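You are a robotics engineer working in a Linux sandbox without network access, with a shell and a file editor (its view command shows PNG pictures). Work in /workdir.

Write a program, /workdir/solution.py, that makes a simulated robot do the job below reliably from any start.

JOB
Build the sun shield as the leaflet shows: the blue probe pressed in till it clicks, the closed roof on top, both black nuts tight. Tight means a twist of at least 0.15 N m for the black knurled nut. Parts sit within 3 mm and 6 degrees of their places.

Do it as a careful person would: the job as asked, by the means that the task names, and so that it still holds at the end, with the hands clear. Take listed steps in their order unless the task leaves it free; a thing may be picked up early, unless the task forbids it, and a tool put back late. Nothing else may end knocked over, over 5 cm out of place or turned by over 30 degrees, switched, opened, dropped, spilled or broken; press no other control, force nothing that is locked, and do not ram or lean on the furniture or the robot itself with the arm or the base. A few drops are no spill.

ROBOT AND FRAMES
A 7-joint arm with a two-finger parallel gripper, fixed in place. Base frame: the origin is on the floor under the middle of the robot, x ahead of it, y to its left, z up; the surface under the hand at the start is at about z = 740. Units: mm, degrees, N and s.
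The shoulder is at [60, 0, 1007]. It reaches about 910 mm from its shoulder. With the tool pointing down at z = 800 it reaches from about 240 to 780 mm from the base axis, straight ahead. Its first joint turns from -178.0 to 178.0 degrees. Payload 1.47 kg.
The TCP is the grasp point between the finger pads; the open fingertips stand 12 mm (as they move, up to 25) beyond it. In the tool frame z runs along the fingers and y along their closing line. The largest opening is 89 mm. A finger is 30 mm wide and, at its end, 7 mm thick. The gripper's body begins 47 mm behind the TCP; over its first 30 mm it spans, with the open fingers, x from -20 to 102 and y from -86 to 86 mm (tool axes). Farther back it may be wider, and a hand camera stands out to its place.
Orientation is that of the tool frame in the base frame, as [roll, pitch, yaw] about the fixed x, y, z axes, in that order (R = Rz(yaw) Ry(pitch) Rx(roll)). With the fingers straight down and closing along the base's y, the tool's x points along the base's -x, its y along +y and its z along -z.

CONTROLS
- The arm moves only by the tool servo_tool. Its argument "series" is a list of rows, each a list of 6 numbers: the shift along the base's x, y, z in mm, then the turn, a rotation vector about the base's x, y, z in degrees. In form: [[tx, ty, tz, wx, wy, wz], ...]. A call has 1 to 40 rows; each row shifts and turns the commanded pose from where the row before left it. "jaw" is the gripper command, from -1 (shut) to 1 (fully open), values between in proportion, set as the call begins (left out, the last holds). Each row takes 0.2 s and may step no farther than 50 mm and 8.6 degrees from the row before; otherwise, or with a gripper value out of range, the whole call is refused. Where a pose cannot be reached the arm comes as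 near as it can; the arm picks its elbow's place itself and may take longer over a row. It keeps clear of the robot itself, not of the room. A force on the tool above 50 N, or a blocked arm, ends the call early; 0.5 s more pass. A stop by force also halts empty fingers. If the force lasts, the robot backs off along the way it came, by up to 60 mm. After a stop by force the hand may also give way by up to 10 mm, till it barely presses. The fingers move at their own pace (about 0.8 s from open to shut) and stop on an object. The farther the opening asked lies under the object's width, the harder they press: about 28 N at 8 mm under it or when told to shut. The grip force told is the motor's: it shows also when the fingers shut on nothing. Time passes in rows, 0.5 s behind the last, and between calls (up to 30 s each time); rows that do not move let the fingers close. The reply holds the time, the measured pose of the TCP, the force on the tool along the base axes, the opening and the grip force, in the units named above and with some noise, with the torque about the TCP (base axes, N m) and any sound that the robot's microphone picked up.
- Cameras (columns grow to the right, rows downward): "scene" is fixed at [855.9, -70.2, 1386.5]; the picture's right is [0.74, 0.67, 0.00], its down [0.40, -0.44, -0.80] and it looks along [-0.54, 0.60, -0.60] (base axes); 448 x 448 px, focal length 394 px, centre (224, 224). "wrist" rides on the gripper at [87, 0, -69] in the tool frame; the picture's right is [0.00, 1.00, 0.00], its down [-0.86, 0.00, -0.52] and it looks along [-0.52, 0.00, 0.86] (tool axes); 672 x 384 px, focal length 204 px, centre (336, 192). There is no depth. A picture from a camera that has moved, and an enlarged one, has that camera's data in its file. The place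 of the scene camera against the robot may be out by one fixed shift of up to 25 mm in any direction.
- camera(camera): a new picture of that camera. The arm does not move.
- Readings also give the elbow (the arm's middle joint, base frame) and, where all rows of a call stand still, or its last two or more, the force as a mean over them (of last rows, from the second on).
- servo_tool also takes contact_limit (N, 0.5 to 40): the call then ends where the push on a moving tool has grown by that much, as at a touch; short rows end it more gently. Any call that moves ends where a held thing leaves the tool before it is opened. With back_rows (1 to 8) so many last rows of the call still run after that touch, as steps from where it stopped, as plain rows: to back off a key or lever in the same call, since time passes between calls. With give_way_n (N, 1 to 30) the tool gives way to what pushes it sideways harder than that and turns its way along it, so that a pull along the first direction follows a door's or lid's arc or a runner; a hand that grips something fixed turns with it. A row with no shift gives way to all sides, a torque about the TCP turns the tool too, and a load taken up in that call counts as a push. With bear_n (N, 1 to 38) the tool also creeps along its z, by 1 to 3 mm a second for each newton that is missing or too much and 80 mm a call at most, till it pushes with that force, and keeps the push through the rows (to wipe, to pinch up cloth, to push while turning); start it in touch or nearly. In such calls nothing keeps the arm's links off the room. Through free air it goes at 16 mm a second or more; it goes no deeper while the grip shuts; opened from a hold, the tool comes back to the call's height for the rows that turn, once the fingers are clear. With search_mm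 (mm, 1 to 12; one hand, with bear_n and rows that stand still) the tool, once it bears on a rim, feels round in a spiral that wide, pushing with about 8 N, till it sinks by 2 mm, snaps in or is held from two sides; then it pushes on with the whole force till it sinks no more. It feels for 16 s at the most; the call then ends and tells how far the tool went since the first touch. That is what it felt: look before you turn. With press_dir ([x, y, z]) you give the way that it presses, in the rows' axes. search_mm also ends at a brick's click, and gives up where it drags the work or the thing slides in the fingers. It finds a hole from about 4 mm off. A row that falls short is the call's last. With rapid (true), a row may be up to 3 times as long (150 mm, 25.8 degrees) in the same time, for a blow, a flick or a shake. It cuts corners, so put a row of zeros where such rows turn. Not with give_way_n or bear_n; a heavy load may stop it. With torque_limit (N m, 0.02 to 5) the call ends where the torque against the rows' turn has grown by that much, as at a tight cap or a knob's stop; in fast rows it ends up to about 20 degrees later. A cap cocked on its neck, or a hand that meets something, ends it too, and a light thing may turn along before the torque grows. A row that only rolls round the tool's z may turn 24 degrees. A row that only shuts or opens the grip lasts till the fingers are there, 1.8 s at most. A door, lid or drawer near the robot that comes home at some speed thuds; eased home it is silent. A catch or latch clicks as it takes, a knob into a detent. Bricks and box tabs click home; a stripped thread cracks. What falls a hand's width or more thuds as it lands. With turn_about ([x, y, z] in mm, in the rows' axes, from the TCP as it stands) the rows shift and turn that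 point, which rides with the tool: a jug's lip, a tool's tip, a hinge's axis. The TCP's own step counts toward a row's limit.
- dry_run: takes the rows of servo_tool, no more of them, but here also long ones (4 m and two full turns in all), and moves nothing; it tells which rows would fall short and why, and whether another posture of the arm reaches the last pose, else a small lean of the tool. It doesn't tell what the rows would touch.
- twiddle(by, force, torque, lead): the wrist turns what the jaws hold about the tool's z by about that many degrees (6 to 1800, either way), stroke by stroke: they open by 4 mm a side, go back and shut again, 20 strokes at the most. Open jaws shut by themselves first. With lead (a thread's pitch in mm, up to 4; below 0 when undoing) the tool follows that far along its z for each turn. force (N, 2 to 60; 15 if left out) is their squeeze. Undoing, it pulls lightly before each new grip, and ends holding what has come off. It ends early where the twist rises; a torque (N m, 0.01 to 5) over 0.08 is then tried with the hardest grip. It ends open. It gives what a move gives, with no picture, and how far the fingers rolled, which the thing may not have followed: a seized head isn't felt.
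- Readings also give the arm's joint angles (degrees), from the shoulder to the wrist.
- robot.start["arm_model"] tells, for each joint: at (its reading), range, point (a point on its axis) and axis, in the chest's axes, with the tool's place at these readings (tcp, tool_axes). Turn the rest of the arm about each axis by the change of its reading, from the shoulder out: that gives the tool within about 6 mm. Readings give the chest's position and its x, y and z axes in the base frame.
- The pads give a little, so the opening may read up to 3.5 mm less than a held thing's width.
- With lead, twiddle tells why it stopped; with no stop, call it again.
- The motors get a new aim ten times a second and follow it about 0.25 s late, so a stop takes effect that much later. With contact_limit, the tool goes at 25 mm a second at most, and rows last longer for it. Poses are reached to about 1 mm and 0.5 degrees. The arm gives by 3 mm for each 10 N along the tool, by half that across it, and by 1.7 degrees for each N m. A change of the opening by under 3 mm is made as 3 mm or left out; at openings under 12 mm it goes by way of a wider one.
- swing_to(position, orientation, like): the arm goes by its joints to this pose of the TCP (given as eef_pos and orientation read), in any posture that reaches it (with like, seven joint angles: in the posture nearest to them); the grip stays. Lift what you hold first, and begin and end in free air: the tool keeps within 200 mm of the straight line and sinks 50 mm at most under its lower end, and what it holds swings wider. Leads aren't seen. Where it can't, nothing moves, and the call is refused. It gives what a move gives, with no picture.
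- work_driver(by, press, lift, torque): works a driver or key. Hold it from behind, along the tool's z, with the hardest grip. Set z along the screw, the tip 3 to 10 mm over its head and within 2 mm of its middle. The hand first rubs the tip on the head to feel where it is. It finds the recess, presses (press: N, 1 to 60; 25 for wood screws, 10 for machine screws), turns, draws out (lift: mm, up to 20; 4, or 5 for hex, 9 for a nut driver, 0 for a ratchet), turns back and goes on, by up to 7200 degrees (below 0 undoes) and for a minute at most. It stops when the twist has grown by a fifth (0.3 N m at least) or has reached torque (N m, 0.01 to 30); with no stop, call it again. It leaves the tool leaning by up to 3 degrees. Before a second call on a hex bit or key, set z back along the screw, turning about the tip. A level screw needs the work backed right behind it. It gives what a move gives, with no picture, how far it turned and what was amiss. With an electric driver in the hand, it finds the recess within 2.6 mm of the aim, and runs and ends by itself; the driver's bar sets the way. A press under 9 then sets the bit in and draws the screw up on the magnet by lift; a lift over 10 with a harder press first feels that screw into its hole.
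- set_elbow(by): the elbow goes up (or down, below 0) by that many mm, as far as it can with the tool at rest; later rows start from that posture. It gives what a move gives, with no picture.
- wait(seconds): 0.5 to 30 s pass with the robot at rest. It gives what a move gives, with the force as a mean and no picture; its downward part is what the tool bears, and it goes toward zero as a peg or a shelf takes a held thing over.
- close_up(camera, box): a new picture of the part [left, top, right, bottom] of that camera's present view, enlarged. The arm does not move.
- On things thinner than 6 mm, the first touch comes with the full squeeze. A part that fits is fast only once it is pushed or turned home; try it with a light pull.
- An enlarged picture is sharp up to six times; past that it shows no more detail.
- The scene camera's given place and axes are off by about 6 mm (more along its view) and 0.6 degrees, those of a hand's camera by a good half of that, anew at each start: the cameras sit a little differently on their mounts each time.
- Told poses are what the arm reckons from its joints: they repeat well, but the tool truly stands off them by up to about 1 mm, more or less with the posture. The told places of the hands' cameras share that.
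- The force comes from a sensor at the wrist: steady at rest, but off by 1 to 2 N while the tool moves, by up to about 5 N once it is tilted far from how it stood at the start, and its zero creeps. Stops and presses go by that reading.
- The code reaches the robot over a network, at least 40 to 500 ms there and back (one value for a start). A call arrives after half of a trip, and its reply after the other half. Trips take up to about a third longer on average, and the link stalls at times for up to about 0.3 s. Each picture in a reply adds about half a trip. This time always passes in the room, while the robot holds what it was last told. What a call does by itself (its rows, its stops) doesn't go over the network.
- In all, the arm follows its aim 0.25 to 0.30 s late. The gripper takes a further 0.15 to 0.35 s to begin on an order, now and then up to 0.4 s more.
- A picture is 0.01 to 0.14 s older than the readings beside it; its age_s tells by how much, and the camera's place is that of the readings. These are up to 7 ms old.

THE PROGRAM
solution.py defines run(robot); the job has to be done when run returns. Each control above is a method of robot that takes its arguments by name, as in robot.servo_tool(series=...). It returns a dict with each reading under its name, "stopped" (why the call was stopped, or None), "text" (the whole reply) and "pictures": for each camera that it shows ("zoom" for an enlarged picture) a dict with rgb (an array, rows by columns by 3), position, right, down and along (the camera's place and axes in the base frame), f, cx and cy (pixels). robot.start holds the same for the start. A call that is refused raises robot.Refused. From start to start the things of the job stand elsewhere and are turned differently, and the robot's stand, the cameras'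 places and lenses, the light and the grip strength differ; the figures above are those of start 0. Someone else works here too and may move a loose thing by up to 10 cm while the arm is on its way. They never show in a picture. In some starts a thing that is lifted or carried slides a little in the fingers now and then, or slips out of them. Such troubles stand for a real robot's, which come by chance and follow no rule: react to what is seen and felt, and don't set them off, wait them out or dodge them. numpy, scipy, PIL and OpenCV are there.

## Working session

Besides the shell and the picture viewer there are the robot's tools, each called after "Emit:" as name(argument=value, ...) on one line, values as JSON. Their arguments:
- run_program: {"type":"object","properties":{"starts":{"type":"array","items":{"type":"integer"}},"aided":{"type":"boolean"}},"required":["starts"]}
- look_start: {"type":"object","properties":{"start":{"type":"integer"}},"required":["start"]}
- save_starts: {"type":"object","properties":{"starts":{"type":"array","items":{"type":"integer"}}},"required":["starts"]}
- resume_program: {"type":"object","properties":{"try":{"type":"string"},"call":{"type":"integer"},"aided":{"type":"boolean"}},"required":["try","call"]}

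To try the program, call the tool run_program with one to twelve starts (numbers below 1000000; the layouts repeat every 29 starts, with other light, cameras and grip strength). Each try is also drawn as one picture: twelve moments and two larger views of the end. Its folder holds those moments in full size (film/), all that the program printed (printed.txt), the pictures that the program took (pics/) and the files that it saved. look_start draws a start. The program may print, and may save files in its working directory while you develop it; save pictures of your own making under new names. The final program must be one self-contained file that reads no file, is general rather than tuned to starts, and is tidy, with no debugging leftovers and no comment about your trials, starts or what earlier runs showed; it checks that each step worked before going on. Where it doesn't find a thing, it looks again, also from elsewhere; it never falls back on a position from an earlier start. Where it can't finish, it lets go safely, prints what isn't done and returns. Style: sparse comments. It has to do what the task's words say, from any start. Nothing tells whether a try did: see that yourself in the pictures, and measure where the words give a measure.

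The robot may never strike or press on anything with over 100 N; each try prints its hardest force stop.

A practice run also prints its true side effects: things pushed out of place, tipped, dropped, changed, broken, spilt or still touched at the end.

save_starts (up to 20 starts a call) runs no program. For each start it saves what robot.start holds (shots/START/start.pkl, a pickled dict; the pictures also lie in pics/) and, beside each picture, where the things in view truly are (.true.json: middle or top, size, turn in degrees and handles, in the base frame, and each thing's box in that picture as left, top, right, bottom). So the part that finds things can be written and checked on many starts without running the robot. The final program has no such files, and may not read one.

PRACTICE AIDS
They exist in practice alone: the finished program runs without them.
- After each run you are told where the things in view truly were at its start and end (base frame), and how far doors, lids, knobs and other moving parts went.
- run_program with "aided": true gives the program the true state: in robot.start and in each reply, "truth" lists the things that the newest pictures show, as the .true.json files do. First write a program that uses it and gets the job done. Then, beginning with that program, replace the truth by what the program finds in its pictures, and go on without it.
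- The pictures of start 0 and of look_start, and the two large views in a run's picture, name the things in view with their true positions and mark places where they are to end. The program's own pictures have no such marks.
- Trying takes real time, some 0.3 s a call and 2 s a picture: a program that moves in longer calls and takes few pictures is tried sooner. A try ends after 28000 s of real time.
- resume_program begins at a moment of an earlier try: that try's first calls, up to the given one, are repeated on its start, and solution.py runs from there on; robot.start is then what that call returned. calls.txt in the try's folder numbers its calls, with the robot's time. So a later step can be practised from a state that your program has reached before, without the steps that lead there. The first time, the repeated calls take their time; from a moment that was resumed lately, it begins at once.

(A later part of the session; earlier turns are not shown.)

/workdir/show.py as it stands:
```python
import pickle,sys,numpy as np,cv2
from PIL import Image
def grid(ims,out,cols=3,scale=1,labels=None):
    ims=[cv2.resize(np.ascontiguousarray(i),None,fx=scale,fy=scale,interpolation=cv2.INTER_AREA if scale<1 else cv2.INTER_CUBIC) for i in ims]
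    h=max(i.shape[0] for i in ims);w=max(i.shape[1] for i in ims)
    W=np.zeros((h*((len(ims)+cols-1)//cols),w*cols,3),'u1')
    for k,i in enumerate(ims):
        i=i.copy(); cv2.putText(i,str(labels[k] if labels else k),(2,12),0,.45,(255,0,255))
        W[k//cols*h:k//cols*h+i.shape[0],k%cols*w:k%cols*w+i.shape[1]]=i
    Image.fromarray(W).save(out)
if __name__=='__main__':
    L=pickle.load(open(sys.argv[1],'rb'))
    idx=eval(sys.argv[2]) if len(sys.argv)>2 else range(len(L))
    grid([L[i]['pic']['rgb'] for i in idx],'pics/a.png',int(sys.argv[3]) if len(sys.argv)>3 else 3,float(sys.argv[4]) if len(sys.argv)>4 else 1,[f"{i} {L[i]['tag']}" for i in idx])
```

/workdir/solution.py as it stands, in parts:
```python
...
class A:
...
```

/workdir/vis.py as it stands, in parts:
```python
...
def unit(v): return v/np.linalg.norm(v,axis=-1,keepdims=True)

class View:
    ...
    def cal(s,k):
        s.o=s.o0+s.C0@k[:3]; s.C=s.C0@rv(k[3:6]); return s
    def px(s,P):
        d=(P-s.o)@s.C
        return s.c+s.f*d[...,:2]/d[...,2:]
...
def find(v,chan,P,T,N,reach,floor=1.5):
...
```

```bash
cd /workdir; cat > arm.py <<'EOF'
import numpy as np, cv2, pickle
from scipy.spatial.transform import Rotation as Rot
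from scipy.optimize import least_squares
from scipy.ndimage import map_coordinates, gaussian_filter1d
np.set_printoptions(precision=2,suppress=True,linewidth=170)
def rv(w): return Rot.from_rotvec(w, degrees=True).as_matrix()
def att(h,t=0): return Rot.from_euler('ZYX',[h,-t,180],degrees=True).as_matrix()
def wrap(a): return (a+180)%360-180
def azimuth(p): return np.degrees(np.arctan2(p[1],p[0]))
def turn(A,B): return Rot.from_matrix(A@B.T).as_rotvec(degrees=True)
class Arm:
    def __init__(s,robot):
        s.robot=robot; start=robot.start
        m=start['arm_model']; s.at=np.array(m['at']); s.lo,s.hi=np.array(m['range']).T
        base=np.array(start['chest position'])
        s.pt=np.array(m['point'])+base; s.ax=np.array(m['axis']); s.ax/=np.linalg.norm(s.ax,axis=1)[:,None]
        s.tcp0=np.array(m['tcp'])+base; s.R0=Rot.from_matrix(np.array(m['tool_axes']).T).as_matrix()
        s.take(start); s.sync(); s.log=[]
        c=start['pictures']['wrist']; s.f=c['f']
        s.camp=(c['position']-s.pos)@s.rot; s.camR=s.rot.T@np.c_[c['right'],c['down'],c['along']]
    def take(s,r):
        s.last=r; s.pos=np.array(r['eef_pos']); s.rot=Rot.from_euler('xyz',r['orientation'],degrees=True).as_matrix(); s.q=np.array(r['joint angles'])
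        return r
    def sync(s):
        s.p,s.R=s.pos.copy(),s.rot.copy()
        x,y,z=s.R.T; h=np.degrees(np.arctan2(y[0],-y[1])); a=azimuth(s.p)
        near=s.q[0]+s.q[2]-s.q[6]
        s.h=near+wrap(h-near); s.t=np.degrees(np.arctan2(x[2],-z[2]))
    def fk(s,q):
        R=np.eye(3);t=np.zeros(3);pts=[]
        for Ri,p in zip(rv(s.ax*(q-s.at)[:,None]),s.pt):
            pts.append(R@p+t); t=t+R@(p-Ri@p); R=R@Ri
        return R@s.tcp0+t,R@s.R0,np.array(pts)
    def ik(s,p,h,t):
        R=att(h,t); az=azimuth(np.array(p)-R[:,2]*200-s.pt[0])
        q0=np.array([az,20,0,100,0,60-t,np.clip(wrap(az-h),-160,160)])
        def f(q):
            P,Q,_=s.fk(q)
            return np.r_[P-p,3*turn(Q,R),.01*q[2]]
        r=least_squares(f,q0,bounds=(s.lo+6,s.hi-6),max_nfev=60)
        return r.x,np.linalg.norm(r.fun[:6])
    def say(s,tag):
        r=s.last; extra=[l for l in r['text'].split('\n') if l.split(':')[0] not in ('t','eef_pos','orientation','ft_force','wrist_torque','grip_width','finger_force','joint angles','elbow','chest position','chest axes',"joints allow a turn about the tool's z of")]
        print(r['t'],tag,s.pos,'e',s.pos-s.p,np.round(turn(s.rot,s.R),1),'F',r['ft_force'],r['wrist_torque'],'w',r['grip_width'],r['finger_force'],np.round(s.q).astype(int),extra or '')
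    def swing(s,p,h,t=0):
        q,e=s.ik(p,h,t)
        s.take(s.robot.swing_to(position=list(map(float,p)),orientation=[180.,-float(t),float(wrap(h))],like=q.tolist()))
        s.sync(); s.p,s.R=np.array(p,float),att(h,t); s.h+=wrap(h-s.h); s.t=t
        s.say('swing %s %.1f'%(np.round(q).astype(int),e))
    def go(s,p,h=None,t=None,step=40,**kw):
        h=s.h if h is None else h; t=s.t if t is None else t; p=np.array(p,float)
        n=int(max(1,np.ceil(np.linalg.norm(p-s.p)/step),np.ceil(np.hypot(h-s.h,t-s.t)/7.5)))
        Rs=[s.R]+[att(s.h+(h-s.h)*i/n,s.t+(t-s.t)*i/n) for i in range(1,n+1)]
        rows=[np.r_[(p-s.p)/n,turn(B,A)].tolist() for A,B in zip(Rs,Rs[1:])]
        s.p,s.R,s.h,s.t=p,Rs[-1],h,t
        for i in range(0,n,40):
            r=s.take(s.robot.servo_tool(series=rows[i:i+40],**kw))
            if r['stopped']: break
        s.say('go')
        if r['stopped']: s.sync()
        elif np.linalg.norm(s.pos-p)>12: raise RuntimeError('short')
        return r
    def still(s,n=3,**kw):
        r=s.take(s.robot.servo_tool(series=[[0]*6]*n,**kw)); s.say('still %s'%kw); return r
    def jaw(s,w):
        s.take(s.robot.servo_tool(series=[[0]*6],jaw=float(np.clip(w/44.5-1,-1,1)))); s.say('jaw')
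    def pixel(s,P):
        d=((np.array(P)-s.pos)@s.rot-s.camp)@s.camR
        return np.array([336,192])+s.f*d[...,:2]/d[...,2:]
    def box(s,b,tag):
        r=s.robot.close_up(camera='wrist',box=[float(x) for x in b]); return s.keep(r,'zoom',tag)
    def wide(s,tag): return s.keep(s.robot.camera(camera='wrist'),'wrist',tag)
    def keep(s,r,k,tag):
        s.log.append(dict(tag=tag,state={k:v for k,v in s.last.items() if k!='pictures'},pic=r['pictures'][k],truth=r.get('truth')))
        return r['pictures'][k]
    def zoom(s,p,k,tag):
        u=s.pixel(p); w,h=672/k,384/k
        l=min(max(u[0]-w/2,0),672-w);t=min(max(u[1]-h/2,0),384-h)
        return s.box([l,t,l+w,t+h],tag)
    def aimed(s,target,h,t,d,ang=-20):
        a=np.radians(31.2+ang); R=att(h,t)
        return np.array(target)-R@(s.camp+d*np.array([-np.sin(a),0,np.cos(a)]))
    def save(s): pickle.dump(s.log,open('log.pkl','wb'))
EOF
cat arm.py > solution.py; cat >> solution.py <<'EOF'
def run(robot):
    a=Arm(robot); print(a.camp,a.camR)
    try:
        az=azimuth(a.pos); e=np.array([np.cos(np.radians(az)),np.sin(np.radians(az))])
        a.swing(np.r_[450*e,1100],az,15); a.wide('first')
        a.swing([400,400,1080],45,15); a.wide('second')
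        S=[t for t in a.log[-1]['truth']+a.log[-2]['truth']+robot.start['truth'] if t['name']=='shield stand'][0]['centre']; S=np.r_[S[:2],787.]
        v=np.array([.7071,.7071,0]);u=np.array([.7071,-.7071,0])
        a.go(a.aimed(S-[0,0,47],45,16,400,-15),45,16); a.wide('survey'); a.box([0,15,380,232],'surveyL'); a.box([292,15,672,232],'surveyR')
        C=S+[0,0,135]
        for p,h,t in [(C-40*v,45,0),(C-40*v+100*u,45,0),(C-40*v-100*u,45,0),(C-40*v,-25,0),(C-40*v,115,0),(C+40*v,160,0),(C+40*v,-70,0)]:
            a.go(p,h,t); a.zoom(S-[0,0,10],3,'stand')
        a.go(C+[0,0,30],45,0)
        a.box([170,215,502,384],'open')
        a.jaw(20); a.zoom(a.pos-[0,0,10],3,'closed');a.jaw(89)
        for t in (40,-18):
            a.go(a.aimed(S,45,t,225),45,t); a.zoom(S-[0,0,10],3,'stand')
    finally:
        a.save()
EOF
```

```text
(no output)
```

Emit:
run_program(starts=[0,8], aided=true)

```text
start 0: the program ran to its end; ended at 41 s after 31 calls; force stops 0; side effects: none; picture: runs/006_start0/film.png
truly, at the start (base frame, mm): white louvre ring middle [195.0, 510.0, 749.0], turned 85.0 degrees; white louvre ring middle [402.0, 599.0, 749.0], turned 79.0 degrees; white louvre ring middle [517.0, 552.0, 749.0], turned -158.0 degrees; white shield roof middle [622.0, 389.0, 749.0], turned -67.0 degrees; blue air probe middle [417.0, 307.0, 747.0], turned 98.0 degrees; black knurled nut middle [255.0, 412.0, 747.0], turned -58.0 degrees; black knurled nut middle [504.0, 341.0, 747.0], turned 129.0 degrees
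truly, at the end (base frame, mm): white louvre ring middle [195.0, 510.0, 749.0], turned 85.0 degrees; white louvre ring middle [402.0, 599.0, 749.0], turned 79.0 degrees; white louvre ring middle [517.0, 552.0, 749.0], turned -158.0 degrees; white shield roof middle [622.0, 389.0, 749.0], turned -67.0 degrees; blue air probe middle [417.0, 307.0, 747.0], turned 98.0 degrees; black knurled nut middle [255.0, 412.0, 747.0], turned -58.0 degrees; black knurled nut middle [504.0, 341.0, 747.0], turned 129.0 degrees; shield stand middle [454.0, 423.0, 805.0], turned -45.0 degrees; wooden probe holder middle [468.0, 260.0, 747.0], turned -45.0 degrees; shield leaflet middle [707.0, 684.0, 873.0], turned -42.0 degrees; scrap tray middle [364.0, 753.0, 754.0], turned -45.0 degrees
[ 86.3   0.1 -69.4] [[ 0.   -0.86 -0.52]
 [ 1.   -0.    0.  ]
 [-0.   -0.52  0.86]]
3.0 swing [ 81 -20   0 120  -2  65   9] 0.0 [ 132.6  429.6 1100.3] e [-0.22 -0.35  0.3 ] [ 0.1 -0.   0.1] F [0.4, -0.1, 0.3] [0.0, 0.07, 0.01] w 88.7 0.0 [ 78 -20   2 120  -1  65   8] 
4.7 swing [ 50  -3   0 106  -2  62   6] 0.0 [ 400.9  399.4 1079.6] e [ 0.9 -0.6 -0.4] [-0.   0.  -0.2] F [0.3, 0.1, 0.4] [-0.01, 0.06, 0.01] w 88.7 0.0 [ 51  -3  -1 106  -2  62   6] 
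5.8 go [ 409.3  379.1 1049.5] e [-0.48  0.17  0.  ] [ 0.1 -0.2  0.2] F [0.6, -0.3, -0.1] [0.04, 0.1, 0.04] w 88.7 0.1 [ 50  -5  -2 114  -1  55   3] 
8.0 go [426.5 394.8 921.9] e [ 0.78  0.08 -0.1 ] [ 0.2 -0.1  0.1] F [0.2, 0.0, 0.2] [0.02, 0.02, 0.0] w 88.7 0.0 [ 48  15  -1 105   0  59   2] 
9.4 go [496.1 323.8 921.5] e [-0.33 -0.21 -0.5 ] [0.3 0.  0.1] F [0.5, 0.5, 0.3] [-0.08, 0.07, 0.0] w 88.7 0.1 [ 40  16  -4 104   2  60 -10] 
11.2 go [355.2 465.1 921.1] e [ 0.19 -0.33 -0.9 ] [ 0.1 -0.1 -0. ] F [0.6, -0.2, 0.3] [0.02, 0.08, -0.01] w 88.7 0.1 [ 54  18   4 102  -1  60  14] 
14.0 go [425.4 394.4 921.9] e [-0.32 -0.32 -0.1 ] [ 0.  -0.1  0. ] F [-0.4, 0.5, 0.2] [-0.05, -0.03, 0.0] w 88.7 0.1 [ 53  15  -7 106   2  59  71] 
18.6 go [425.7 394.1 922.4] e [-0.02 -0.62  0.4 ] [ 0.1 -0.2 -0.1] F [0.1, 0.1, 0.2] [-0.01, 0.02, 0.0] w 88.7 0.1 [ 41  15   7 106  -2  59 -66] 
20.7 go [483.4 450.6 921.8] e [ 1.12 -0.68 -0.2 ] [-0.1  0.  -0. ] F [-0.2, -0.3, 0.2] [0.03, -0.02, 0.01] w 88.7 0.1 [  37   32   13   82   -8   68 -109] 
27.7 go [482.6 450.6 922.1] e [ 0.32 -0.68  0.1 ] [ 0.1 -0.1 -0.1] F [0.2, 0.0, 0.2] [0.0, 0.03, 0.0] w 88.7 0.1 [ 66  33 -26  82  15  68 108] 
31.7 go [453.3 421.4 952.2] e [-0.7 -1.6  0.2] [-0.1  0.   0. ] F [0.0, -0.1, 0.1] [0.02, 0.0, 0.01] w 88.7 0.1 [52 21 -6 92  2 67  0] 
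33.8 jaw [453.4 421.5 952.3] e [-0.6 -1.5  0.3] [-0.1  0.  -0.1] F [-0.2, -0.1, 0.3] [0.01, -0.03, 0.01] w 20.1 0.1 [52 22 -6 92  2 67  0] ['mean force: [0.03, -0.12, 0.23]']
35.8 jaw [453.4 421.5 952.3] e [-0.6 -1.5  0.3] [-0.1  0.  -0.1] F [-0.1, 0.0, 0.5] [0.0, -0.01, 0.01] w 88.7 0.1 [52 22 -6 92  2 67  0] ['mean force: [-0.01, -0.13, 0.24]']
38.2 go [361.9 329.4 876.1] e [-0.18 -1.82  0.57] [ 0.1 -0.2 -0.1] F [1.0, -0.9, 0.6] [0.07, 0.19, 0.15] w 88.7 0.0 [ 18  -6  31 162   0 -18   4] 
40.8 go [457.6 425.2 944.9] e [-0.75 -2.29  0.83] [ 0.1 -0.1  0. ] F [-0.3, 0.1, -0.2] [-0.04, -0.05, 0.02] w 88.7 0.1 [44 42  4 59 -2 97  3]

start 8: the program ran to its end; ended at 44 s after 31 calls; force stops 0; side effects: none; picture: runs/006_start8/film.png
truly, at the start (base frame, mm): white louvre ring middle [283.0, 480.0, 749.0], turned -78.0 degrees; white louvre ring middle [584.0, 545.0, 749.0], turned 169.0 degrees; white louvre ring middle [331.0, 658.0, 749.0], turned 89.0 degrees; white shield roof middle [541.0, 407.0, 749.0], turned 157.0 degrees; blue air probe middle [644.0, 403.0, 747.0], turned -71.0 degrees; black knurled nut middle [552.0, 633.0, 747.0], turned -87.0 degrees; black knurled nut middle [561.0, 302.0, 747.0], turned 7.0 degrees
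truly, at the end (base frame, mm): white louvre ring middle [283.0, 480.0, 749.0], turned -78.0 degrees; white louvre ring middle [584.0, 545.0, 749.0], turned 169.0 degrees; white louvre ring middle [331.0, 658.0, 749.0], turned 89.0 degrees; white shield roof middle [541.0, 407.0, 749.0], turned 157.0 degrees; blue air probe middle [644.0, 403.0, 747.0], turned -71.0 degrees; black knurled nut middle [552.0, 633.0, 747.0], turned -87.0 degrees; black knurled nut middle [561.0, 302.0, 747.0], turned 7.0 degrees; shield stand middle [454.0, 494.0, 805.0], turned -45.0 degrees; wooden probe holder middle [468.0, 331.0, 747.0], turned -45.0 degrees; shield leaflet middle [688.0, 747.0, 873.0], turned -41.0 degrees; scrap tray middle [364.0, 824.0, 754.0], turned -45.0 degrees
69.55] [[ 0.   -0.86 -0.52]
 [ 1.    0.   -0.  ]
 [ 0.   -0.52  0.86]]
2.7 swing [ 95 -17   0 117  -2  65   9] 0.0 [  27.6  449.2 1099.8] e [-0.06  0.05 -0.2 ] [-0.2 -0.2 -0. ] F [-0.1, 0.1, -0.2] [-0.01, -0.03, -0.01] w 88.8 0.0 [ 91 -17   4 117  -1  65   8] 
5.3 swing [ 50  -3   0 106  -2  62   6] 0.0 [ 398.7  400.9 1079.9] e [-1.3  0.9 -0.1] [-0.1  0.1  0.1] F [0.0, 0.1, -0.2] [-0.01, -0.02, -0.01] w 88.8 0.0 [ 52  -3  -2 106  -2  62   6] 
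7.3 go [ 410.4  449.1 1050. ] e [ 0.64 -1.15  0.6 ] [0.1 0.1 0.1] F [0.1, 0.2, -0.1] [-0.03, 0.01, 0.0] w 88.8 0.0 [ 53   5   0 102  -2  57   9] 
9.3 go [426.1 465.1 922.2] e [ 0.38 -0.62  0.2 ] [-0.1  0.   0. ] F [0.0, 0.0, -0.1] [0.01, 0.0, 0.0] w 88.8 0.0 [51 26  1 90  0 64  7] 
11.5 go [497.1 394.6 921.6] e [ 0.67 -0.41 -0.4 ] [-0.1 -0.1 -0. ] F [0.3, 0.3, -0.2] [-0.05, 0.05, 0.0] w 88.8 0.1 [43 25 -1 91  1 64 -3] 
13.3 go [355.  536.3 922.3] e [-0.01 -0.13  0.3 ] [-0.1 -0.1 -0. ] F [0.2, 0.5, -0.1] [-0.06, 0.02, 0.0] w 88.8 0.0 [58 30  4 84 -2 67 18] 
16.0 go [426.  465.5 921.4] e [ 0.28 -0.22 -0.6 ] [ 0.   0.1 -0.3] F [0.0, 0.3, -0.2] [-0.05, 0.01, 0.0] w 88.8 0.0 [58 26 -8 90  4 64 74] 
20.6 go [426.2 465.9 921.7] e [ 0.48  0.18 -0.3 ] [ 0.1 -0.2 -0.1] F [0.0, -0.2, -0.2] [0.03, -0.01, 0.0] w 88.8 0.1 [ 40  26  15  90  -7  64 -58] 
22.6 go [482.9 522.2 922. ] e [ 0.62 -0.08  0.  ] [0.1 0.2 0.1] F [0.0, -0.1, -0.2] [0.02, 0.0, 0.0] w 88.8 0.2 [  40   47   21   58  -15   77 -102] 
29.5 go [482.7 522.  921.8] e [ 0.42 -0.28 -0.2 ] [ 0.  -0.   0.1] F [0.0, 0.0, -0.3] [0.0, 0.0, 0.0] w 88.8 0.1 [ 61  46 -18  59  14  77 115] 
33.5 go [453.8 493.2 952.5] e [-0.2 -0.8  0.5] [-0.1 -0.2  0.3] F [0.2, 0.4, -0.6] [-0.05, 0.03, 0.0] w 88.8 0.0 [52 33 -1 73  0 73  6] 
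35.7 jaw [453.8 493.2 952.6] e [-0.2 -0.8  0.6] [-0.1 -0.2  0.2] F [0.3, 0.4, -0.6] [-0.05, 0.04, 0.0] w 19.9 0.0 [52 33 -1 73  0 73  6] ['mean force: [0.25, 0.41, -0.55]']
37.4 jaw [453.8 493.2 952.6] e [-0.2 -0.8  0.6] [-0.1 -0.2  0.2] F [0.5, 0.4, -0.6] [-0.06, 0.07, -0.01] w 88.8 0.0 [52 33 -1 73  0 73  6] ['mean force: [0.26, 0.4, -0.54]']
40.2 go [361.5 401.8 876.1] e [-0.57 -0.76  0.57] [-0.1  0.1  0.2] F [-0.4, -0.2, -0.7] [0.07, -0.1, -0.01] w 88.8 0.1 [  73    6  -29  133 -115   -3  117] 
43.9 go [452.7 492.4 940.5] e [-5.56 -6.35 -3.37] [ 2.3 -2.1 -0.1] F [0.3, 0.1, -0.4] [-0.04, 0.05, 0.0] w 88.8 0.0 [ 44  62  27  27 -20 108  12] ['out of reach, approached as far as the arm can: row 8 (row 8: the arm is stretched; short by 9.0 mm and 3.0 degrees)']
```

```bash
cd /workdir; sed -i 's/for t in (40,-18):/for t in (28,):/' solution.py; sed -i 's/        print(r\[.t.\],tag/        if tag[:2]!="go" or extra: print(r["t"],tag/' solution.py; python3 show.py runs/006_start0/log.pkl "[0,2,3,4,6,8,10,12,13]" 3 .75
```

```text
(no output)
```

View /workdir/pics/a.png

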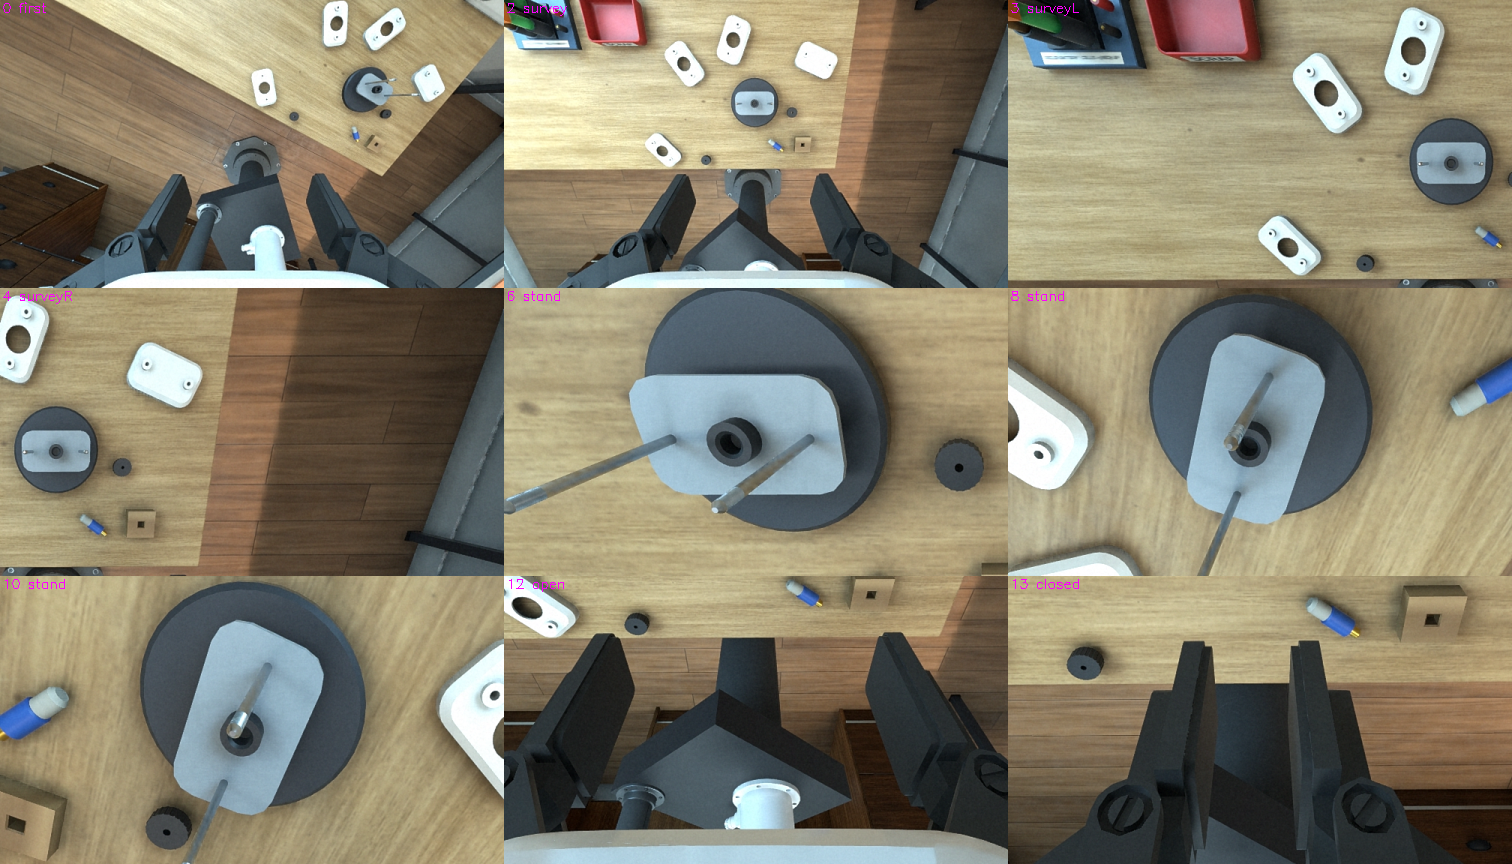

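```bash
cd /workdir; sed -i 's/if tag\[:2\]!="go" or extra: print/if extra and "mean" not in extra[0]: print/; s/; print(a.camp,a.camR)//' solution.py; tail -22 solution.py | head -5
```

```text
        a=np.radians(31.2+ang); R=att(h,t)
        return np.array(target)-R@(s.camp+d*np.array([-np.sin(a),0,np.cos(a)]))
    def save(s): pickle.dump(s.log,open('log.pkl','wb'))
def run(robot):
    a=Arm(robot)
```

Emit:
run_program(starts=[30,31,33,34,35,36,39,40], aided=true)

```text
start 30: the program ran to its end; ended at 41 s after 29 calls; force stops 0; side effects: none; picture: runs/007_start30/film.png
truly, at the start (base frame, mm): white louvre ring middle [211.0, 359.0, 749.0], turned -71.0 degrees; white louvre ring middle [292.0, 587.0, 749.0], turned -5.0 degrees; white louvre ring middle [453.0, 534.0, 749.0], turned -106.0 degrees; white shield roof middle [480.0, 380.0, 749.0], turned -175.0 degrees; blue air probe middle [386.0, 338.0, 747.0], turned 167.0 degrees; black knurled nut middle [380.0, 238.0, 747.0], turned 150.0 degrees; black knurled nut middle [440.0, 295.0, 747.0], turned -71.0 degrees; wooden probe holder middle [327.0, 260.0, 747.0], turned -45.0 degrees; shield stand middle [313.0, 423.0, 805.0], turned -45.0 degrees
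truly, at the end (base frame, mm): white louvre ring middle [211.0, 359.0, 749.0], turned -71.0 degrees; white louvre ring middle [292.0, 587.0, 749.0], turned -5.0 degrees; white louvre ring middle [453.0, 534.0, 749.0], turned -106.0 degrees; white shield roof middle [480.0, 380.0, 749.0], turned -175.0 degrees; blue air probe middle [386.0, 338.0, 747.0], turned 167.0 degrees; black knurled nut middle [380.0, 238.0, 747.0], turned 150.0 degrees; black knurled nut middle [440.0, 295.0, 747.0], turned -71.0 degrees; shield stand middle [313.0, 423.0, 805.0], turned -45.0 degrees; wooden probe holder middle [327.0, 260.0, 747.0], turned -45.0 degrees; scrap tray middle [223.0, 753.0, 754.0], turned -45.0 degrees

start 31: the program ran to its end; ended at 43 s after 29 calls; force stops 0; side effects: none; picture: runs/007_start31/film.png
truly, at the start (base frame, mm): white louvre ring middle [140.0, 420.0, 749.0], turned 149.0 degrees; white louvre ring middle [180.0, 601.0, 749.0], turned 70.0 degrees; white louvre ring middle [450.0, 487.0, 749.0], turned 133.0 degrees; white shield roof middle [214.0, 306.0, 749.0], turned 105.0 degrees; blue air probe middle [458.0, 304.0, 747.0], turned 105.0 degrees; black knurled nut middle [224.0, 503.0, 747.0], turned -131.0 degrees; black knurled nut middle [397.0, 223.0, 747.0], turned -155.0 degrees; shield stand middle [313.0, 423.0, 805.0], turned -45.0 degrees; wooden probe holder middle [327.0, 260.0, 747.0], turned -45.0 degrees
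truly, at the end (base frame, mm): white louvre ring middle [140.0, 420.0, 749.0], turned 149.0 degrees; white louvre ring middle [180.0, 601.0, 749.0], turned 70.0 degrees; white louvre ring middle [450.0, 487.0, 749.0], turned 133.0 degrees; white shield roof middle [214.0, 306.0, 749.0], turned 105.0 degrees; blue air probe middle [458.0, 304.0, 747.0], turned 105.0 degrees; black knurled nut middle [224.0, 503.0, 747.0], turned -131.0 degrees; black knurled nut middle [397.0, 223.0, 747.0], turned -155.0 degrees; shield stand middle [313.0, 423.0, 805.0], turned -45.0 degrees; wooden probe holder middle [327.0, 260.0, 747.0], turned -45.0 degrees; scrap tray middle [223.0, 753.0, 754.0], turned -45.0 degrees

start 33: the program ran to its end; ended at 43 s after 29 calls; force stops 0; side effects: none; picture: runs/007_start33/film.png
truly, at the start (base frame, mm): white louvre ring middle [154.0, 549.0, 749.0], turned 116.0 degrees; white louvre ring middle [282.0, 622.0, 749.0], turned 169.0 degrees; white louvre ring middle [312.0, 385.0, 749.0], turned -136.0 degrees; white shield roof middle [502.0, 590.0, 749.0], turned -134.0 degrees; blue air probe middle [238.0, 509.0, 747.0], turned -120.0 degrees; black knurled nut middle [349.0, 305.0, 747.0], turned 117.0 degrees; black knurled nut middle [475.0, 422.0, 747.0], turned 11.0 degrees; wooden probe holder middle [397.0, 331.0, 747.0], turned -45.0 degrees; shield stand middle [383.0, 494.0, 805.0], turned -45.0 degrees
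truly, at the end (base frame, mm): white louvre ring middle [154.0, 549.0, 749.0], turned 116.0 degrees; white louvre ring middle [282.0, 622.0, 749.0], turned 169.0 degrees; white louvre ring middle [312.0, 385.0, 749.0], turned -136.0 degrees; white shield roof middle [502.0, 590.0, 749.0], turned -134.0 degrees; blue air probe middle [238.0, 509.0, 747.0], turned -120.0 degrees; black knurled nut middle [349.0, 305.0, 747.0], turned 117.0 degrees; black knurled nut middle [475.0, 422.0, 747.0], turned 11.0 degrees; shield stand middle [383.0, 494.0, 805.0], turned -45.0 degrees; wooden probe holder middle [397.0, 331.0, 747.0], turned -45.0 degrees; scrap tray middle [293.0, 824.0, 754.0], turned -45.0 degrees

start 34: the program ran to its end; ended at 54 s after 29 calls; force stops 0; side effects: none; picture: runs/007_start34/film.png
truly, at the start (base frame, mm): white louvre ring middle [207.0, 510.0, 749.0], turned -42.0 degrees; white louvre ring middle [315.0, 550.0, 749.0], turned 57.0 degrees; white louvre ring middle [307.0, 330.0, 749.0], turned -44.0 degrees; white shield roof middle [479.0, 520.0, 749.0], turned 38.0 degrees; blue air probe middle [547.0, 332.0, 747.0], turned -21.0 degrees; black knurled nut middle [269.0, 433.0, 747.0], turned -58.0 degrees; black knurled nut middle [524.0, 290.0, 747.0], turned 140.0 degrees; shield stand middle [419.0, 387.0, 805.0], turned -45.0 degrees; wooden probe holder middle [433.0, 225.0, 747.0], turned -45.0 degrees; shield leaflet middle [665.0, 651.0, 873.0], turned -49.0 degrees
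truly, at the end (base frame, mm): white louvre ring middle [207.0, 510.0, 749.0], turned -42.0 degrees; white louvre ring middle [315.0, 550.0, 749.0], turned 57.0 degrees; white louvre ring middle [307.0, 330.0, 749.0], turned -44.0 degrees; white shield roof middle [479.0, 520.0, 749.0], turned 38.0 degrees; blue air probe middle [547.0, 332.0, 747.0], turned -21.0 degrees; black knurled nut middle [269.0, 433.0, 747.0], turned -58.0 degrees; black knurled nut middle [524.0, 290.0, 747.0], turned 140.0 degrees; shield stand middle [419.0, 387.0, 805.0], turned -45.0 degrees; wooden probe holder middle [433.0, 225.0, 747.0], turned -45.0 degrees; scrap tray middle [329.0, 718.0, 754.0], turned -45.0 degrees

start 35: the program ran to its end; ended at 42 s after 29 calls; force stops 0; side effects: none; picture: runs/007_start35/film.png
truly, at the start (base frame, mm): white louvre ring middle [395.0, 248.0, 749.0], turned 111.0 degrees; white louvre ring middle [578.0, 457.0, 749.0], turned 139.0 degrees; white louvre ring middle [380.0, 446.0, 749.0], turned -94.0 degrees; white shield roof middle [691.0, 314.0, 749.0], turned 10.0 degrees; blue air probe middle [509.0, 73.0, 747.0], turned -1.0 degrees; black knurled nut middle [342.0, 356.0, 747.0], turned -28.0 degrees; black knurled nut middle [556.0, 222.0, 747.0], turned -61.0 degrees; wooden probe holder middle [503.0, 154.0, 747.0], turned -45.0 degrees; shield stand middle [489.0, 317.0, 805.0], turned -45.0 degrees
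truly, at the end (base frame, mm): white louvre ring middle [395.0, 248.0, 749.0], turned 111.0 degrees; white louvre ring middle [578.0, 457.0, 749.0], turned 139.0 degrees; white louvre ring middle [380.0, 446.0, 749.0], turned -94.0 degrees; white shield roof middle [691.0, 314.0, 749.0], turned 10.0 degrees; blue air probe middle [509.0, 73.0, 747.0], turned -1.0 degrees; black knurled nut middle [342.0, 356.0, 747.0], turned -28.0 degrees; black knurled nut middle [556.0, 222.0, 747.0], turned -61.0 degrees; shield stand middle [489.0, 317.0, 805.0], turned -45.0 degrees; wooden probe holder middle [503.0, 154.0, 747.0], turned -45.0 degrees; scrap tray middle [400.0, 647.0, 754.0], turned -45.0 degrees

start 36: the program ran to its end; ended at 39 s after 29 calls; force stops 0; side effects: none; picture: runs/007_start36/film.png
truly, at the start (base frame, mm): white louvre ring middle [489.0, 508.0, 749.0], turned 155.0 degrees; white louvre ring middle [192.0, 425.0, 749.0], turned 26.0 degrees; white louvre ring middle [274.0, 515.0, 749.0], turned -50.0 degrees; white shield roof middle [501.0, 363.0, 749.0], turned -40.0 degrees; blue air probe middle [608.0, 403.0, 747.0], turned 8.0 degrees; black knurled nut middle [347.0, 620.0, 747.0], turned 53.0 degrees; black knurled nut middle [524.0, 430.0, 747.0], turned 40.0 degrees; wooden probe holder middle [397.0, 260.0, 747.0], turned -45.0 degrees; shield stand middle [383.0, 423.0, 805.0], turned -45.0 degrees
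truly, at the end (base frame, mm): white louvre ring middle [489.0, 508.0, 749.0], turned 155.0 degrees; white louvre ring middle [192.0, 425.0, 749.0], turned 26.0 degrees; white louvre ring middle [274.0, 515.0, 749.0], turned -50.0 degrees; white shield roof middle [501.0, 363.0, 749.0], turned -40.0 degrees; blue air probe middle [608.0, 403.0, 747.0], turned 8.0 degrees; black knurled nut middle [347.0, 620.0, 747.0], turned 53.0 degrees; black knurled nut middle [524.0, 430.0, 747.0], turned 40.0 degrees; shield stand middle [383.0, 423.0, 805.0], turned -45.0 degrees; wooden probe holder middle [397.0, 260.0, 747.0], turned -45.0 degrees; scrap tray middle [293.0, 753.0, 754.0], turned -45.0 degrees

start 39: the program ran to its end; ended at 49 s after 29 calls; force stops 0; side effects: none; picture: runs/007_start39/film.png
truly, at the start (base frame, mm): white louvre ring middle [203.0, 457.0, 749.0], turned 141.0 degrees; white louvre ring middle [244.0, 309.0, 749.0], turned 92.0 degrees; white louvre ring middle [340.0, 551.0, 749.0], turned -131.0 degrees; white shield roof middle [449.0, 480.0, 749.0], turned 126.0 degrees; blue air probe middle [447.0, 260.0, 747.0], turned 140.0 degrees; black knurled nut middle [509.0, 318.0, 747.0], turned -101.0 degrees; black knurled nut middle [460.0, 338.0, 747.0], turned 143.0 degrees; shield stand middle [348.0, 387.0, 805.0], turned -45.0 degrees; black clamp knob middle [141.0, 834.0, 849.0], turned -45.0 degrees; orange battery cover middle [141.0, 834.0, 829.0], turned -45.0 degrees; scrap tray middle [258.0, 718.0, 754.0], turned -45.0 degrees; green cell middle [141.0, 810.0, 790.0], turned -45.0 degrees; burnt cell middle [117.0, 834.0, 790.0], turned -45.0 degrees
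truly, at the end (base frame, mm): white louvre ring middle [203.0, 457.0, 749.0], turned 141.0 degrees; white louvre ring middle [244.0, 309.0, 749.0], turned 92.0 degrees; white louvre ring middle [340.0, 551.0, 749.0], turned -131.0 degrees; white shield roof middle [449.0, 480.0, 749.0], turned 126.0 degrees; blue air probe middle [447.0, 260.0, 747.0], turned 140.0 degrees; black knurled nut middle [509.0, 318.0, 747.0], turned -101.0 degrees; black knurled nut middle [460.0, 338.0, 747.0], turned 143.0 degrees; shield stand middle [348.0, 387.0, 805.0], turned -45.0 degrees; wooden probe holder middle [362.0, 225.0, 747.0], turned -45.0 degrees; scrap tray middle [258.0, 718.0, 754.0], turned -45.0 degrees

start 40: the program ran to its end; ended at 43 s after 29 calls; force stops 0; side effects: none; picture: runs/007_start40/film.png
truly, at the start (base frame, mm): white louvre ring middle [290.0, 303.0, 749.0], turned 135.0 degrees; white louvre ring middle [268.0, 583.0, 749.0], turned 54.0 degrees; white louvre ring middle [208.0, 409.0, 749.0], turned 16.0 degrees; white shield roof middle [568.0, 335.0, 749.0], turned -11.0 degrees; blue air probe middle [351.0, 324.0, 747.0], turned 147.0 degrees; black knurled nut middle [489.0, 170.0, 747.0], turned 172.0 degrees; black knurled nut middle [310.0, 461.0, 747.0], turned -66.0 degrees; shield stand middle [419.0, 387.0, 805.0], turned -45.0 degrees; wooden probe holder middle [433.0, 225.0, 747.0], turned -45.0 degrees
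truly, at the end (base frame, mm): white louvre ring middle [290.0, 303.0, 749.0], turned 135.0 degrees; white louvre ring middle [268.0, 583.0, 749.0], turned 54.0 degrees; white louvre ring middle [208.0, 409.0, 749.0], turned 16.0 degrees; white shield roof middle [568.0, 335.0, 749.0], turned -11.0 degrees; blue air probe middle [351.0, 324.0, 747.0], turned 147.0 degrees; black knurled nut middle [489.0, 170.0, 747.0], turned 172.0 degrees; black knurled nut middle [310.0, 461.0, 747.0], turned -66.0 degrees; shield stand middle [419.0, 387.0, 805.0], turned -45.0 degrees; wooden probe holder middle [433.0, 225.0, 747.0], turned -45.0 degrees; scrap tray middle [329.0, 718.0, 754.0], turned -45.0 degrees
```

```bash
cd /workdir; cat > ident.py <<'EOF'
import pickle,sys,glob
from vis import *
from show import grid
np.set_printoptions(precision=2,suppress=True,linewidth=170)
def circ(r,z,n=48,c=(0,0)):
    a=np.arange(n)*2*np.pi/n+.01; N=np.c_[np.cos(a),np.sin(a),0*a]
    return N*r+[c[0],c[1],z],np.c_[-N[:,1],N[:,0],0*a],N
def seg(a,b,N,n):
    a,b=np.array(a,float),np.array(b,float)
    return a+(b-a)*np.linspace(0,1,n)[:,None],np.tile(unit(b-a),(n,1)),np.tile(np.array(N,float),(n,1))
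def model(g):
    a,b,rs,hs,rb,zb=g
    out=[]
    for s in (1,-1):
        out.append(seg([-28,s*b,0],[28,s*b,0],[0,s,0],30)); out.append(seg([s*a,-9,0],[s*a,9,0],[s,0,0],12))
    out.append(circ(rs,hs)); out.append(circ(rs,0)); out.append(circ(rb,zb,96))
    k=np.concatenate([np.full(len(o[0]),i) for i,o in enumerate(out)])
    return [np.vstack(x) for x in zip(*out)]+[k]
def world(x):
    P,T,N,k=model(x[10:]); R=rv([0,0,x[9]]); return P@R.T+x[6:9],T@R.T,N@R.T,k
for f in sorted(glob.glob('runs/00[67]_*/log.pkl')):
    L=pickle.load(open(f,'rb'))
    V=[View(l['pic']) for l in L if l['tag']=='stand']
    S=[t for l in L for t in l['truth'] if t['name']=='shield stand'][0]['centre']
    x=np.r_[np.zeros(6),S[:2],787,-45,43,25,9,11,58,-35]; x0=x.copy()
    sig=np.r_[3,3,3,.35,.35,.35,50,50,50,50,5,5,5,5,5,15]
    for reach in (8,4,2,1,.8):
        obs=[]
        P,T,N,k=world(x)
        for v in V:
            v.cal(x[:6]); ch=v.rgb[...,2].astype('f4')
            facing=np.sum((v.o-P)*N,1)>0
            q,n,ok=find(v,ch,P,T,np.where((k>=4)[:,None],-N,N),reach)
            q2,n2,ok2=find(v,v.rgb[...,0].astype('f4'),P,T,-N,reach*2)
            m=k==6; q[m],n[m],ok[m]=q2[m],n2[m],ok2[m]
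            ok&=np.where((k==4)|(k==6),~facing,np.where(k==5,facing,True))
            if reach>4: ok&=k<4
            obs.append((q,n,ok))
        def res(x):
            P=world(x)[0]
            return np.concatenate([np.sum((v.cal(x[:6]).px(P)-q)*n,1)[ok] for v,(q,n,ok) in zip(V,obs)]+[np.repeat((x-x0)/sig*.1,30)])
        s=least_squares(res,x,loss='soft_l1',f_scale=max(reach/5,.2)); x=s.x
    print(f[5:16],x[:6],x[6:8]-S[:2],x[8:],np.median(abs(s.fun[:-480])).round(3))
P,T,N,k=world(x)
for v,(q,n,ok) in zip(V,obs):
    r=np.sum((v.cal(x[:6]).px(P)-q)*n,1)
    print([round(float(np.median(r[ok&(k==i)])),2) if (ok&(k==i)).any() else None for i in range(7)])
EOF
python3 ident.py
```

```text
006_start0/ [ 2.66  0.04  0.01 -0.03 -0.02  0.21] [ 0.54 -0.07] [786.3  -44.91  43.39  25.26   8.95  11.22  58.12 -32.11] 0.173
006_start8/ [ 0.38  2.31 -6.65  0.38  0.16  0.2 ] [-0.77 -0.  ] [786.81 -44.83  43.46  25.23   8.82  11.52  57.8  -31.71] 0.127
007_start30 [-3.65  2.96 -6.02 -0.1  -0.07 -0.18] [-0.38  0.27] [785.03 -45.03  43.3   25.22   8.81  11.81  57.8  -31.65] 0.089
007_start31 [-3.84 -2.27 -1.74  0.07  0.02  0.23] [-1.04  0.09] [786.02 -45.01  43.16  25.14   8.87  11.51  57.8  -31.79] 0.11
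007_start33 [-1.3   1.61 -0.99 -0.07  0.13 -0.26] [ 0.23 -0.55] [786.37 -44.98  43.26  25.21   8.85  11.48  57.86 -31.85] 0.078
007_start34 [-1.25 -1.53 -0.19  0.05  0.04 -0.06] [-0.81  0.17] [785.8  -44.91  43.21  25.15   8.9   11.44  57.87 -31.75] 0.074
007_start35 [-0.39  3.    2.79  0.22  0.33  0.13] [ 0.3  -0.69] [785.89 -45.01  43.4   25.18   8.85  11.81  57.89 -31.65] 0.123
007_start36 [-4.38 -2.13  9.2  -0.23 -0.07 -0.16] [1.4  0.18] [785.26 -45.01  43.46  25.27   8.9   11.32  58.13 -32.14] 0.088
007_start39 [-0.37  0.2  -4.48 -0.23  0.22 -0.07] [-0.63  0.91] [786.52 -44.96  43.3   25.21   8.88  11.37  57.89 -31.89] 0.056
007_start40 [ 0.44  5.21  3.67 -0.04  0.19 -0.01] [-0.27  0.81] [786.15 -45.06  43.18  25.12   8.85  11.28  57.72 -31.75] 0.092
[0.09, 0.01, -0.22, 0.1, 0.18, -0.12, 0.1]
[-0.01, 0.11, -0.08, 0.04, -0.05, -0.01, 0.05]
[-0.16, -0.11, -0.07, -1.03, 0.13, -0.17, 0.04]
[-0.13, -0.02, 0.2, 0.21, -0.14, -0.0, -0.03]
[0.03, -0.06, 0.05, -0.44, 0.09, -0.14, -0.06]
[-0.06, 0.2, 0.11, -0.75, -0.15, 0.15, -0.06]
[0.08, 0.07, -0.01, 0.11, -0.05, 0.02, -0.04]
[0.01, 0.16, 0.09, 0.01, -0.02, 0.04, -0.01]
```

```bash
cd /workdir; python3 - <<'EOF'
s=open('ident.py').read()
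s=s.replace("ok&=np.where((k==4)|(k==6),~facing,np.where(k==5,facing,True))","ok&=np.where(k==5,facing,~facing)")
s=s[:s.index("P,T,N,k=world(x)\nfor v,(q,n,ok) in zip(V,obs):\n    r=")]
s+='''    l=[l for l in L if l['tag']=='closed'][0]; v=View(l['pic']).cal(x[:6]); st=l['state']
    R=Rot.from_euler('xyz',st['orientation'],degrees=True).as_matrix(); p=np.array(st['eef_pos']); w=st['grip_width']/2
    out=[]
    for sg in (1,-1):
        for P,T,N in (seg([14,sg*(w+2.5),24],[14,sg*(w+5),24],[0,0,1],6),seg([15,sg*(w+7),17],[15,sg*(w+7),21],[0,sg,0],6)):
            Pw=P@R.T+p
            q,n,ok=find(v,v.rgb[...,0].astype('f4'),Pw,T@R.T,-N@R.T,3)
            r=v.ray(q)@R; o=(v.o-p)@R; H=o+r*((P[:,:1]-o[0])/r[:,:1])
            out.append(np.median(H[:,2] if N[0,2] else H[:,1]-sg*w))
    print('      fingers',np.array(out),'w',2*w,' zplate+ztip',round(x[8]+(out[0]+out[2])/2,2))
'''
open('ident.py','w').write(s)
EOF
python3 ident.py
```

```text
006_start0/ [ 2.64 -0.2   0.16 -0.06 -0.02  0.21] [ 0.58 -0.09] [786.36 -44.9   43.21  25.21   8.98  10.96  58.08 -32.24] 0.162
      fingers [24.47  7.67 24.39 -6.79] w 20.1  zplate+ztip 810.79
006_start8/ [ 0.25  1.8  -6.55  0.29  0.19  0.21] [-0.75 -0.03] [786.89 -44.81  43.19  25.17   8.88  11.02  57.78 -31.91] 0.121
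      fingers [24.81  7.68 24.78 -6.9 ] w 19.9  zplate+ztip 811.69
007_start30 [-3.72  2.63 -6.11 -0.18 -0.04 -0.18] [-0.35  0.22] [785.31 -45.    43.15  25.11   8.88  11.26  57.81 -31.94] 0.078
      fingers [25.93  7.02 25.91 -7.48] w 20.3  zplate+ztip 811.23
007_start31 [-3.98 -2.47 -1.8   0.02  0.06  0.22] [-1.    0.05] [786.28 -44.91  43.01  25.05   8.92  11.05  57.8  -32.06] 0.099
      fingers [25.41  6.96 25.39 -7.76] w 19.6  zplate+ztip 811.68
007_start33 [-1.36  1.47 -1.02 -0.1   0.15 -0.26] [ 0.26 -0.58] [786.74 -44.93  43.02  25.11   8.92  10.84  57.86 -32.24] 0.058
      fingers [24.58  7.37 24.61 -7.17] w 19.9  zplate+ztip 811.33
007_start34 [-1.3  -1.69 -0.24  0.01  0.05 -0.05] [-0.78  0.13] [786.14 -44.88  43.02  25.05   8.96  10.91  57.87 -32.09] 0.048
      fingers [24.27  7.6  24.09 -6.71] w 20.4  zplate+ztip 810.32
007_start35 [-0.51  2.62  2.76  0.14  0.36  0.13] [ 0.33 -0.73] [786.14 -44.98  43.19  25.09   8.92  11.22  57.89 -31.99] 0.108
      fingers [24.64  7.31 24.72 -6.9 ] w 20.0  zplate+ztip 810.82
007_start36 [-4.43 -2.21  9.26 -0.24 -0.05 -0.15] [1.42 0.16] [785.54 -45.01  43.24  25.21   8.96  10.83  58.12 -32.45] 0.087
      fingers [24.74  7.74 24.84 -6.86] w 20.0  zplate+ztip 810.33
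007_start39 [-0.43  0.03 -4.5  -0.26  0.24 -0.07] [-0.61  0.88] [786.73 -44.93  43.16  25.15   8.92  10.99  57.89 -32.12] 0.043
      fingers [24.09  6.27 24.04 -8.04] w 20.3  zplate+ztip 810.8
007_start40 [ 0.36  4.94  3.75 -0.08  0.21 -0.02] [-0.24  0.78] [786.3  -45.06  42.97  25.07   8.9   10.84  57.71 -32.02] 0.084
      fingers [26.05  6.76 26.15 -8.05] w 20.3  zplate+ztip 812.4
```

```bash
cd /workdir; cat > o.py <<'EOF'
import pickle,glob
from vis import *
from show import grid
np.set_printoptions(precision=2,suppress=True,linewidth=170)
ims=[]
u=np.array([.7071,-.7071,0]);w=np.array([.7071,.7071,0])
for f in sorted(glob.glob('runs/00[67]_*/log.pkl')):
    L=pickle.load(open(f,'rb')); T=[t for l in L for t in l['truth']]
    S=np.array([t for t in T if t['name']=='shield stand'][0]['centre']); S[2]=750
    for tag in ('first','survey'):
        v=View([l for l in L if l['tag']==tag][0]['pic'])
        def col(P):
            q=v.px(np.array(P,float)).round().astype(int)
            if not(2<q[0]<670 and 2<q[1]<382): return 'x'
            c=np.median(v.rgb[q[1]-1:q[1]+2,q[0]-1:q[0]+2].reshape(-1,3),0)+1; return '%3d %5.2f %5.2f'%(c[1],np.log(c[0]/c[1]),np.log(c[2]/c[1]))
        g=lambda n:np.array([t for t in T if n in t['name']][0]['centre'])
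        print(f[9:16],tag[:5],'tab',col(S-330*u),'|',col(S-330*u-100*w),'floor',col(S+290*u),'roof',col(g('roof')),'nut',col(g('nut')),'base',col(S+45*w),'probe',col(g('probe')),'hold',col(g('holder')+12*u))
    U,W=np.meshgrid(np.arange(-420,300,1.5),np.arange(400,-250,-1.5))
    q=v.px(S+U[...,None]*u+W[...,None]*w).astype('f4')
    ims.append(cv2.remap(v.rgb,q[...,0],q[...,1],cv2.INTER_LINEAR))
grid(ims[:8],'pics/a.png',4,.8)
EOF
python3 o.py
```

```text
start0/ first tab 190  0.05 -0.20 | 228  0.02 -0.19 floor  60  0.24 -0.33 roof 256 -0.03  0.00 nut  84 -0.11  0.07 base 120 -0.19  0.07 probe 127 -0.51  0.56 hold 149  0.14 -0.22
start0/ surve tab 221  0.03 -0.21 | 241  0.03 -0.21 floor 120  0.29 -0.32 roof 256  0.00  0.00 nut 103 -0.13  0.07 base  97 -0.14  0.10 probe 135 -0.51  0.57 hold 155  0.13 -0.26
start8/ first tab x | 190  0.09 -0.28 floor  58  0.30 -0.35 roof 254  0.00  0.00 nut  62 -0.05 -0.03 base 101 -0.15  0.01 probe 134 -0.02  0.18 hold 146  0.18 -0.34
start8/ surve tab 161  0.08 -0.29 | 180  0.09 -0.27 floor  95  0.29 -0.33 roof 250 -0.04 -0.03 nut  66 -0.13  0.03 base  78 -0.11  0.05 probe  89 -0.28  0.48 hold 122  0.19 -0.29
start30 first tab 145  0.09 -0.27 | 162  0.08 -0.29 floor  67  0.26 -0.33 roof 221 -0.06 -0.04 nut  65 -0.03  0.00 base  83 -0.18  0.08 probe 113 -0.22  0.30 hold 114  0.15 -0.26
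start30 surve tab 152  0.08 -0.31 | 161  0.08 -0.30 floor  82  0.31 -0.38 roof 224 -0.05 -0.04 nut  60 -0.03 -0.03 base  67 -0.09  0.04 probe  90 -0.42  0.46 hold 110  0.15 -0.32
start31 first tab 166  0.04 -0.24 | 190  0.03 -0.22 floor  68  0.21 -0.35 roof 248 -0.12  0.02 nut  79 -0.14  0.05 base  64 -0.15  0.12 probe 100 -0.53  0.51 hold 115  0.08 -0.21
start31 surve tab 181  0.04 -0.24 | 203  0.03 -0.24 floor  98  0.24 -0.28 roof 256 -0.06  0.00 nut  99 -0.12  0.05 base  85 -0.15  0.09 probe 114 -0.47  0.48 hold 129  0.11 -0.24
start33 first tab 138  0.02 -0.19 | 153  0.03 -0.23 floor  73  0.24 -0.28 roof x nut  47 -0.16  0.06 base  60 -0.22  0.11 probe  91 -0.34  0.51 hold 105  0.14 -0.28
start33 surve tab 152  0.03 -0.22 | 168  0.02 -0.23 floor  79  0.27 -0.33 roof 213 -0.11  0.02 nut  59 -0.13  0.02 base  65 -0.15  0.10 probe 101 -0.47  0.54 hold 110  0.11 -0.26
start34 first tab 135  0.04 -0.24 | 159  0.02 -0.23 floor  94  0.23 -0.29 roof 222 -0.12  0.01 nut  75 -0.16  0.05 base  66 -0.20  0.10 probe  87 -0.68  0.60 hold 109  0.13 -0.28
start34 surve tab 138  0.04 -0.25 | 163  0.02 -0.23 floor  80  0.26 -0.34 roof 229 -0.12  0.00 nut  75 -0.13  0.04 base  68 -0.18  0.07 probe  86 -0.67  0.61 hold 105  0.11 -0.27
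start35 first tab 144  0.09 -0.23 | 155  0.09 -0.25 floor  85  0.28 -0.30 roof x nut  78 -0.11  0.05 base  63 -0.14  0.08 probe  93 -0.44  0.52 hold 108  0.19 -0.28
start35 surve tab 145  0.10 -0.28 | 153  0.09 -0.28 floor  76  0.32 -0.32 roof 215 -0.06 -0.02 nut  69 -0.06  0.03 base  64 -0.08  0.08 probe  90 -0.42  0.54 hold 101  0.18 -0.28
start36 first tab 191  0.07 -0.22 | 200  0.09 -0.23 floor  76  0.29 -0.32 roof 256 -0.00  0.00 nut 118 -0.17  0.10 base 140 -0.14  0.08 probe  90 -0.28  0.41 hold 142  0.15 -0.26
start36 surve tab 161  0.08 -0.25 | 174  0.07 -0.26 floor  91  0.32 -0.34 roof 233 -0.03 -0.01 nut  89 -0.18  0.10 base  67 -0.08  0.09 probe  64  0.05  0.22 hold  38  0.19 -0.64
start39 first tab 155  0.01 -0.22 | 178 -0.01 -0.19 floor  53  0.14 -0.33 roof 225 -0.15  0.03 nut  47 -0.19  0.04 base  56 -0.18  0.12 probe  82 -0.56  0.64 hold 116  0.10 -0.26
start39 surve tab 175 -0.01 -0.22 | 190 -0.01 -0.22 floor  83  0.23 -0.29 roof 246 -0.15  0.03 nut  57 -0.09  0.08 base  76 -0.22  0.08 probe  92 -0.50  0.60 hold 113  0.08 -0.25
start40 first tab 176  0.04 -0.22 | 179  0.04 -0.24 floor 100  0.26 -0.30 roof 242 -0.08  0.00 nut  76 -0.04 -0.01 base  71 -0.15  0.11 probe  99 -0.11  0.26 hold 123  0.15 -0.25
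start40 surve tab 186  0.05 -0.23 | 195  0.05 -0.24 floor 100  0.26 -0.31 roof 256 -0.06  0.00 nut  78 -0.05  0.00 base  77 -0.11  0.10 probe 100 -0.08  0.25 hold 127  0.13 -0.26
```

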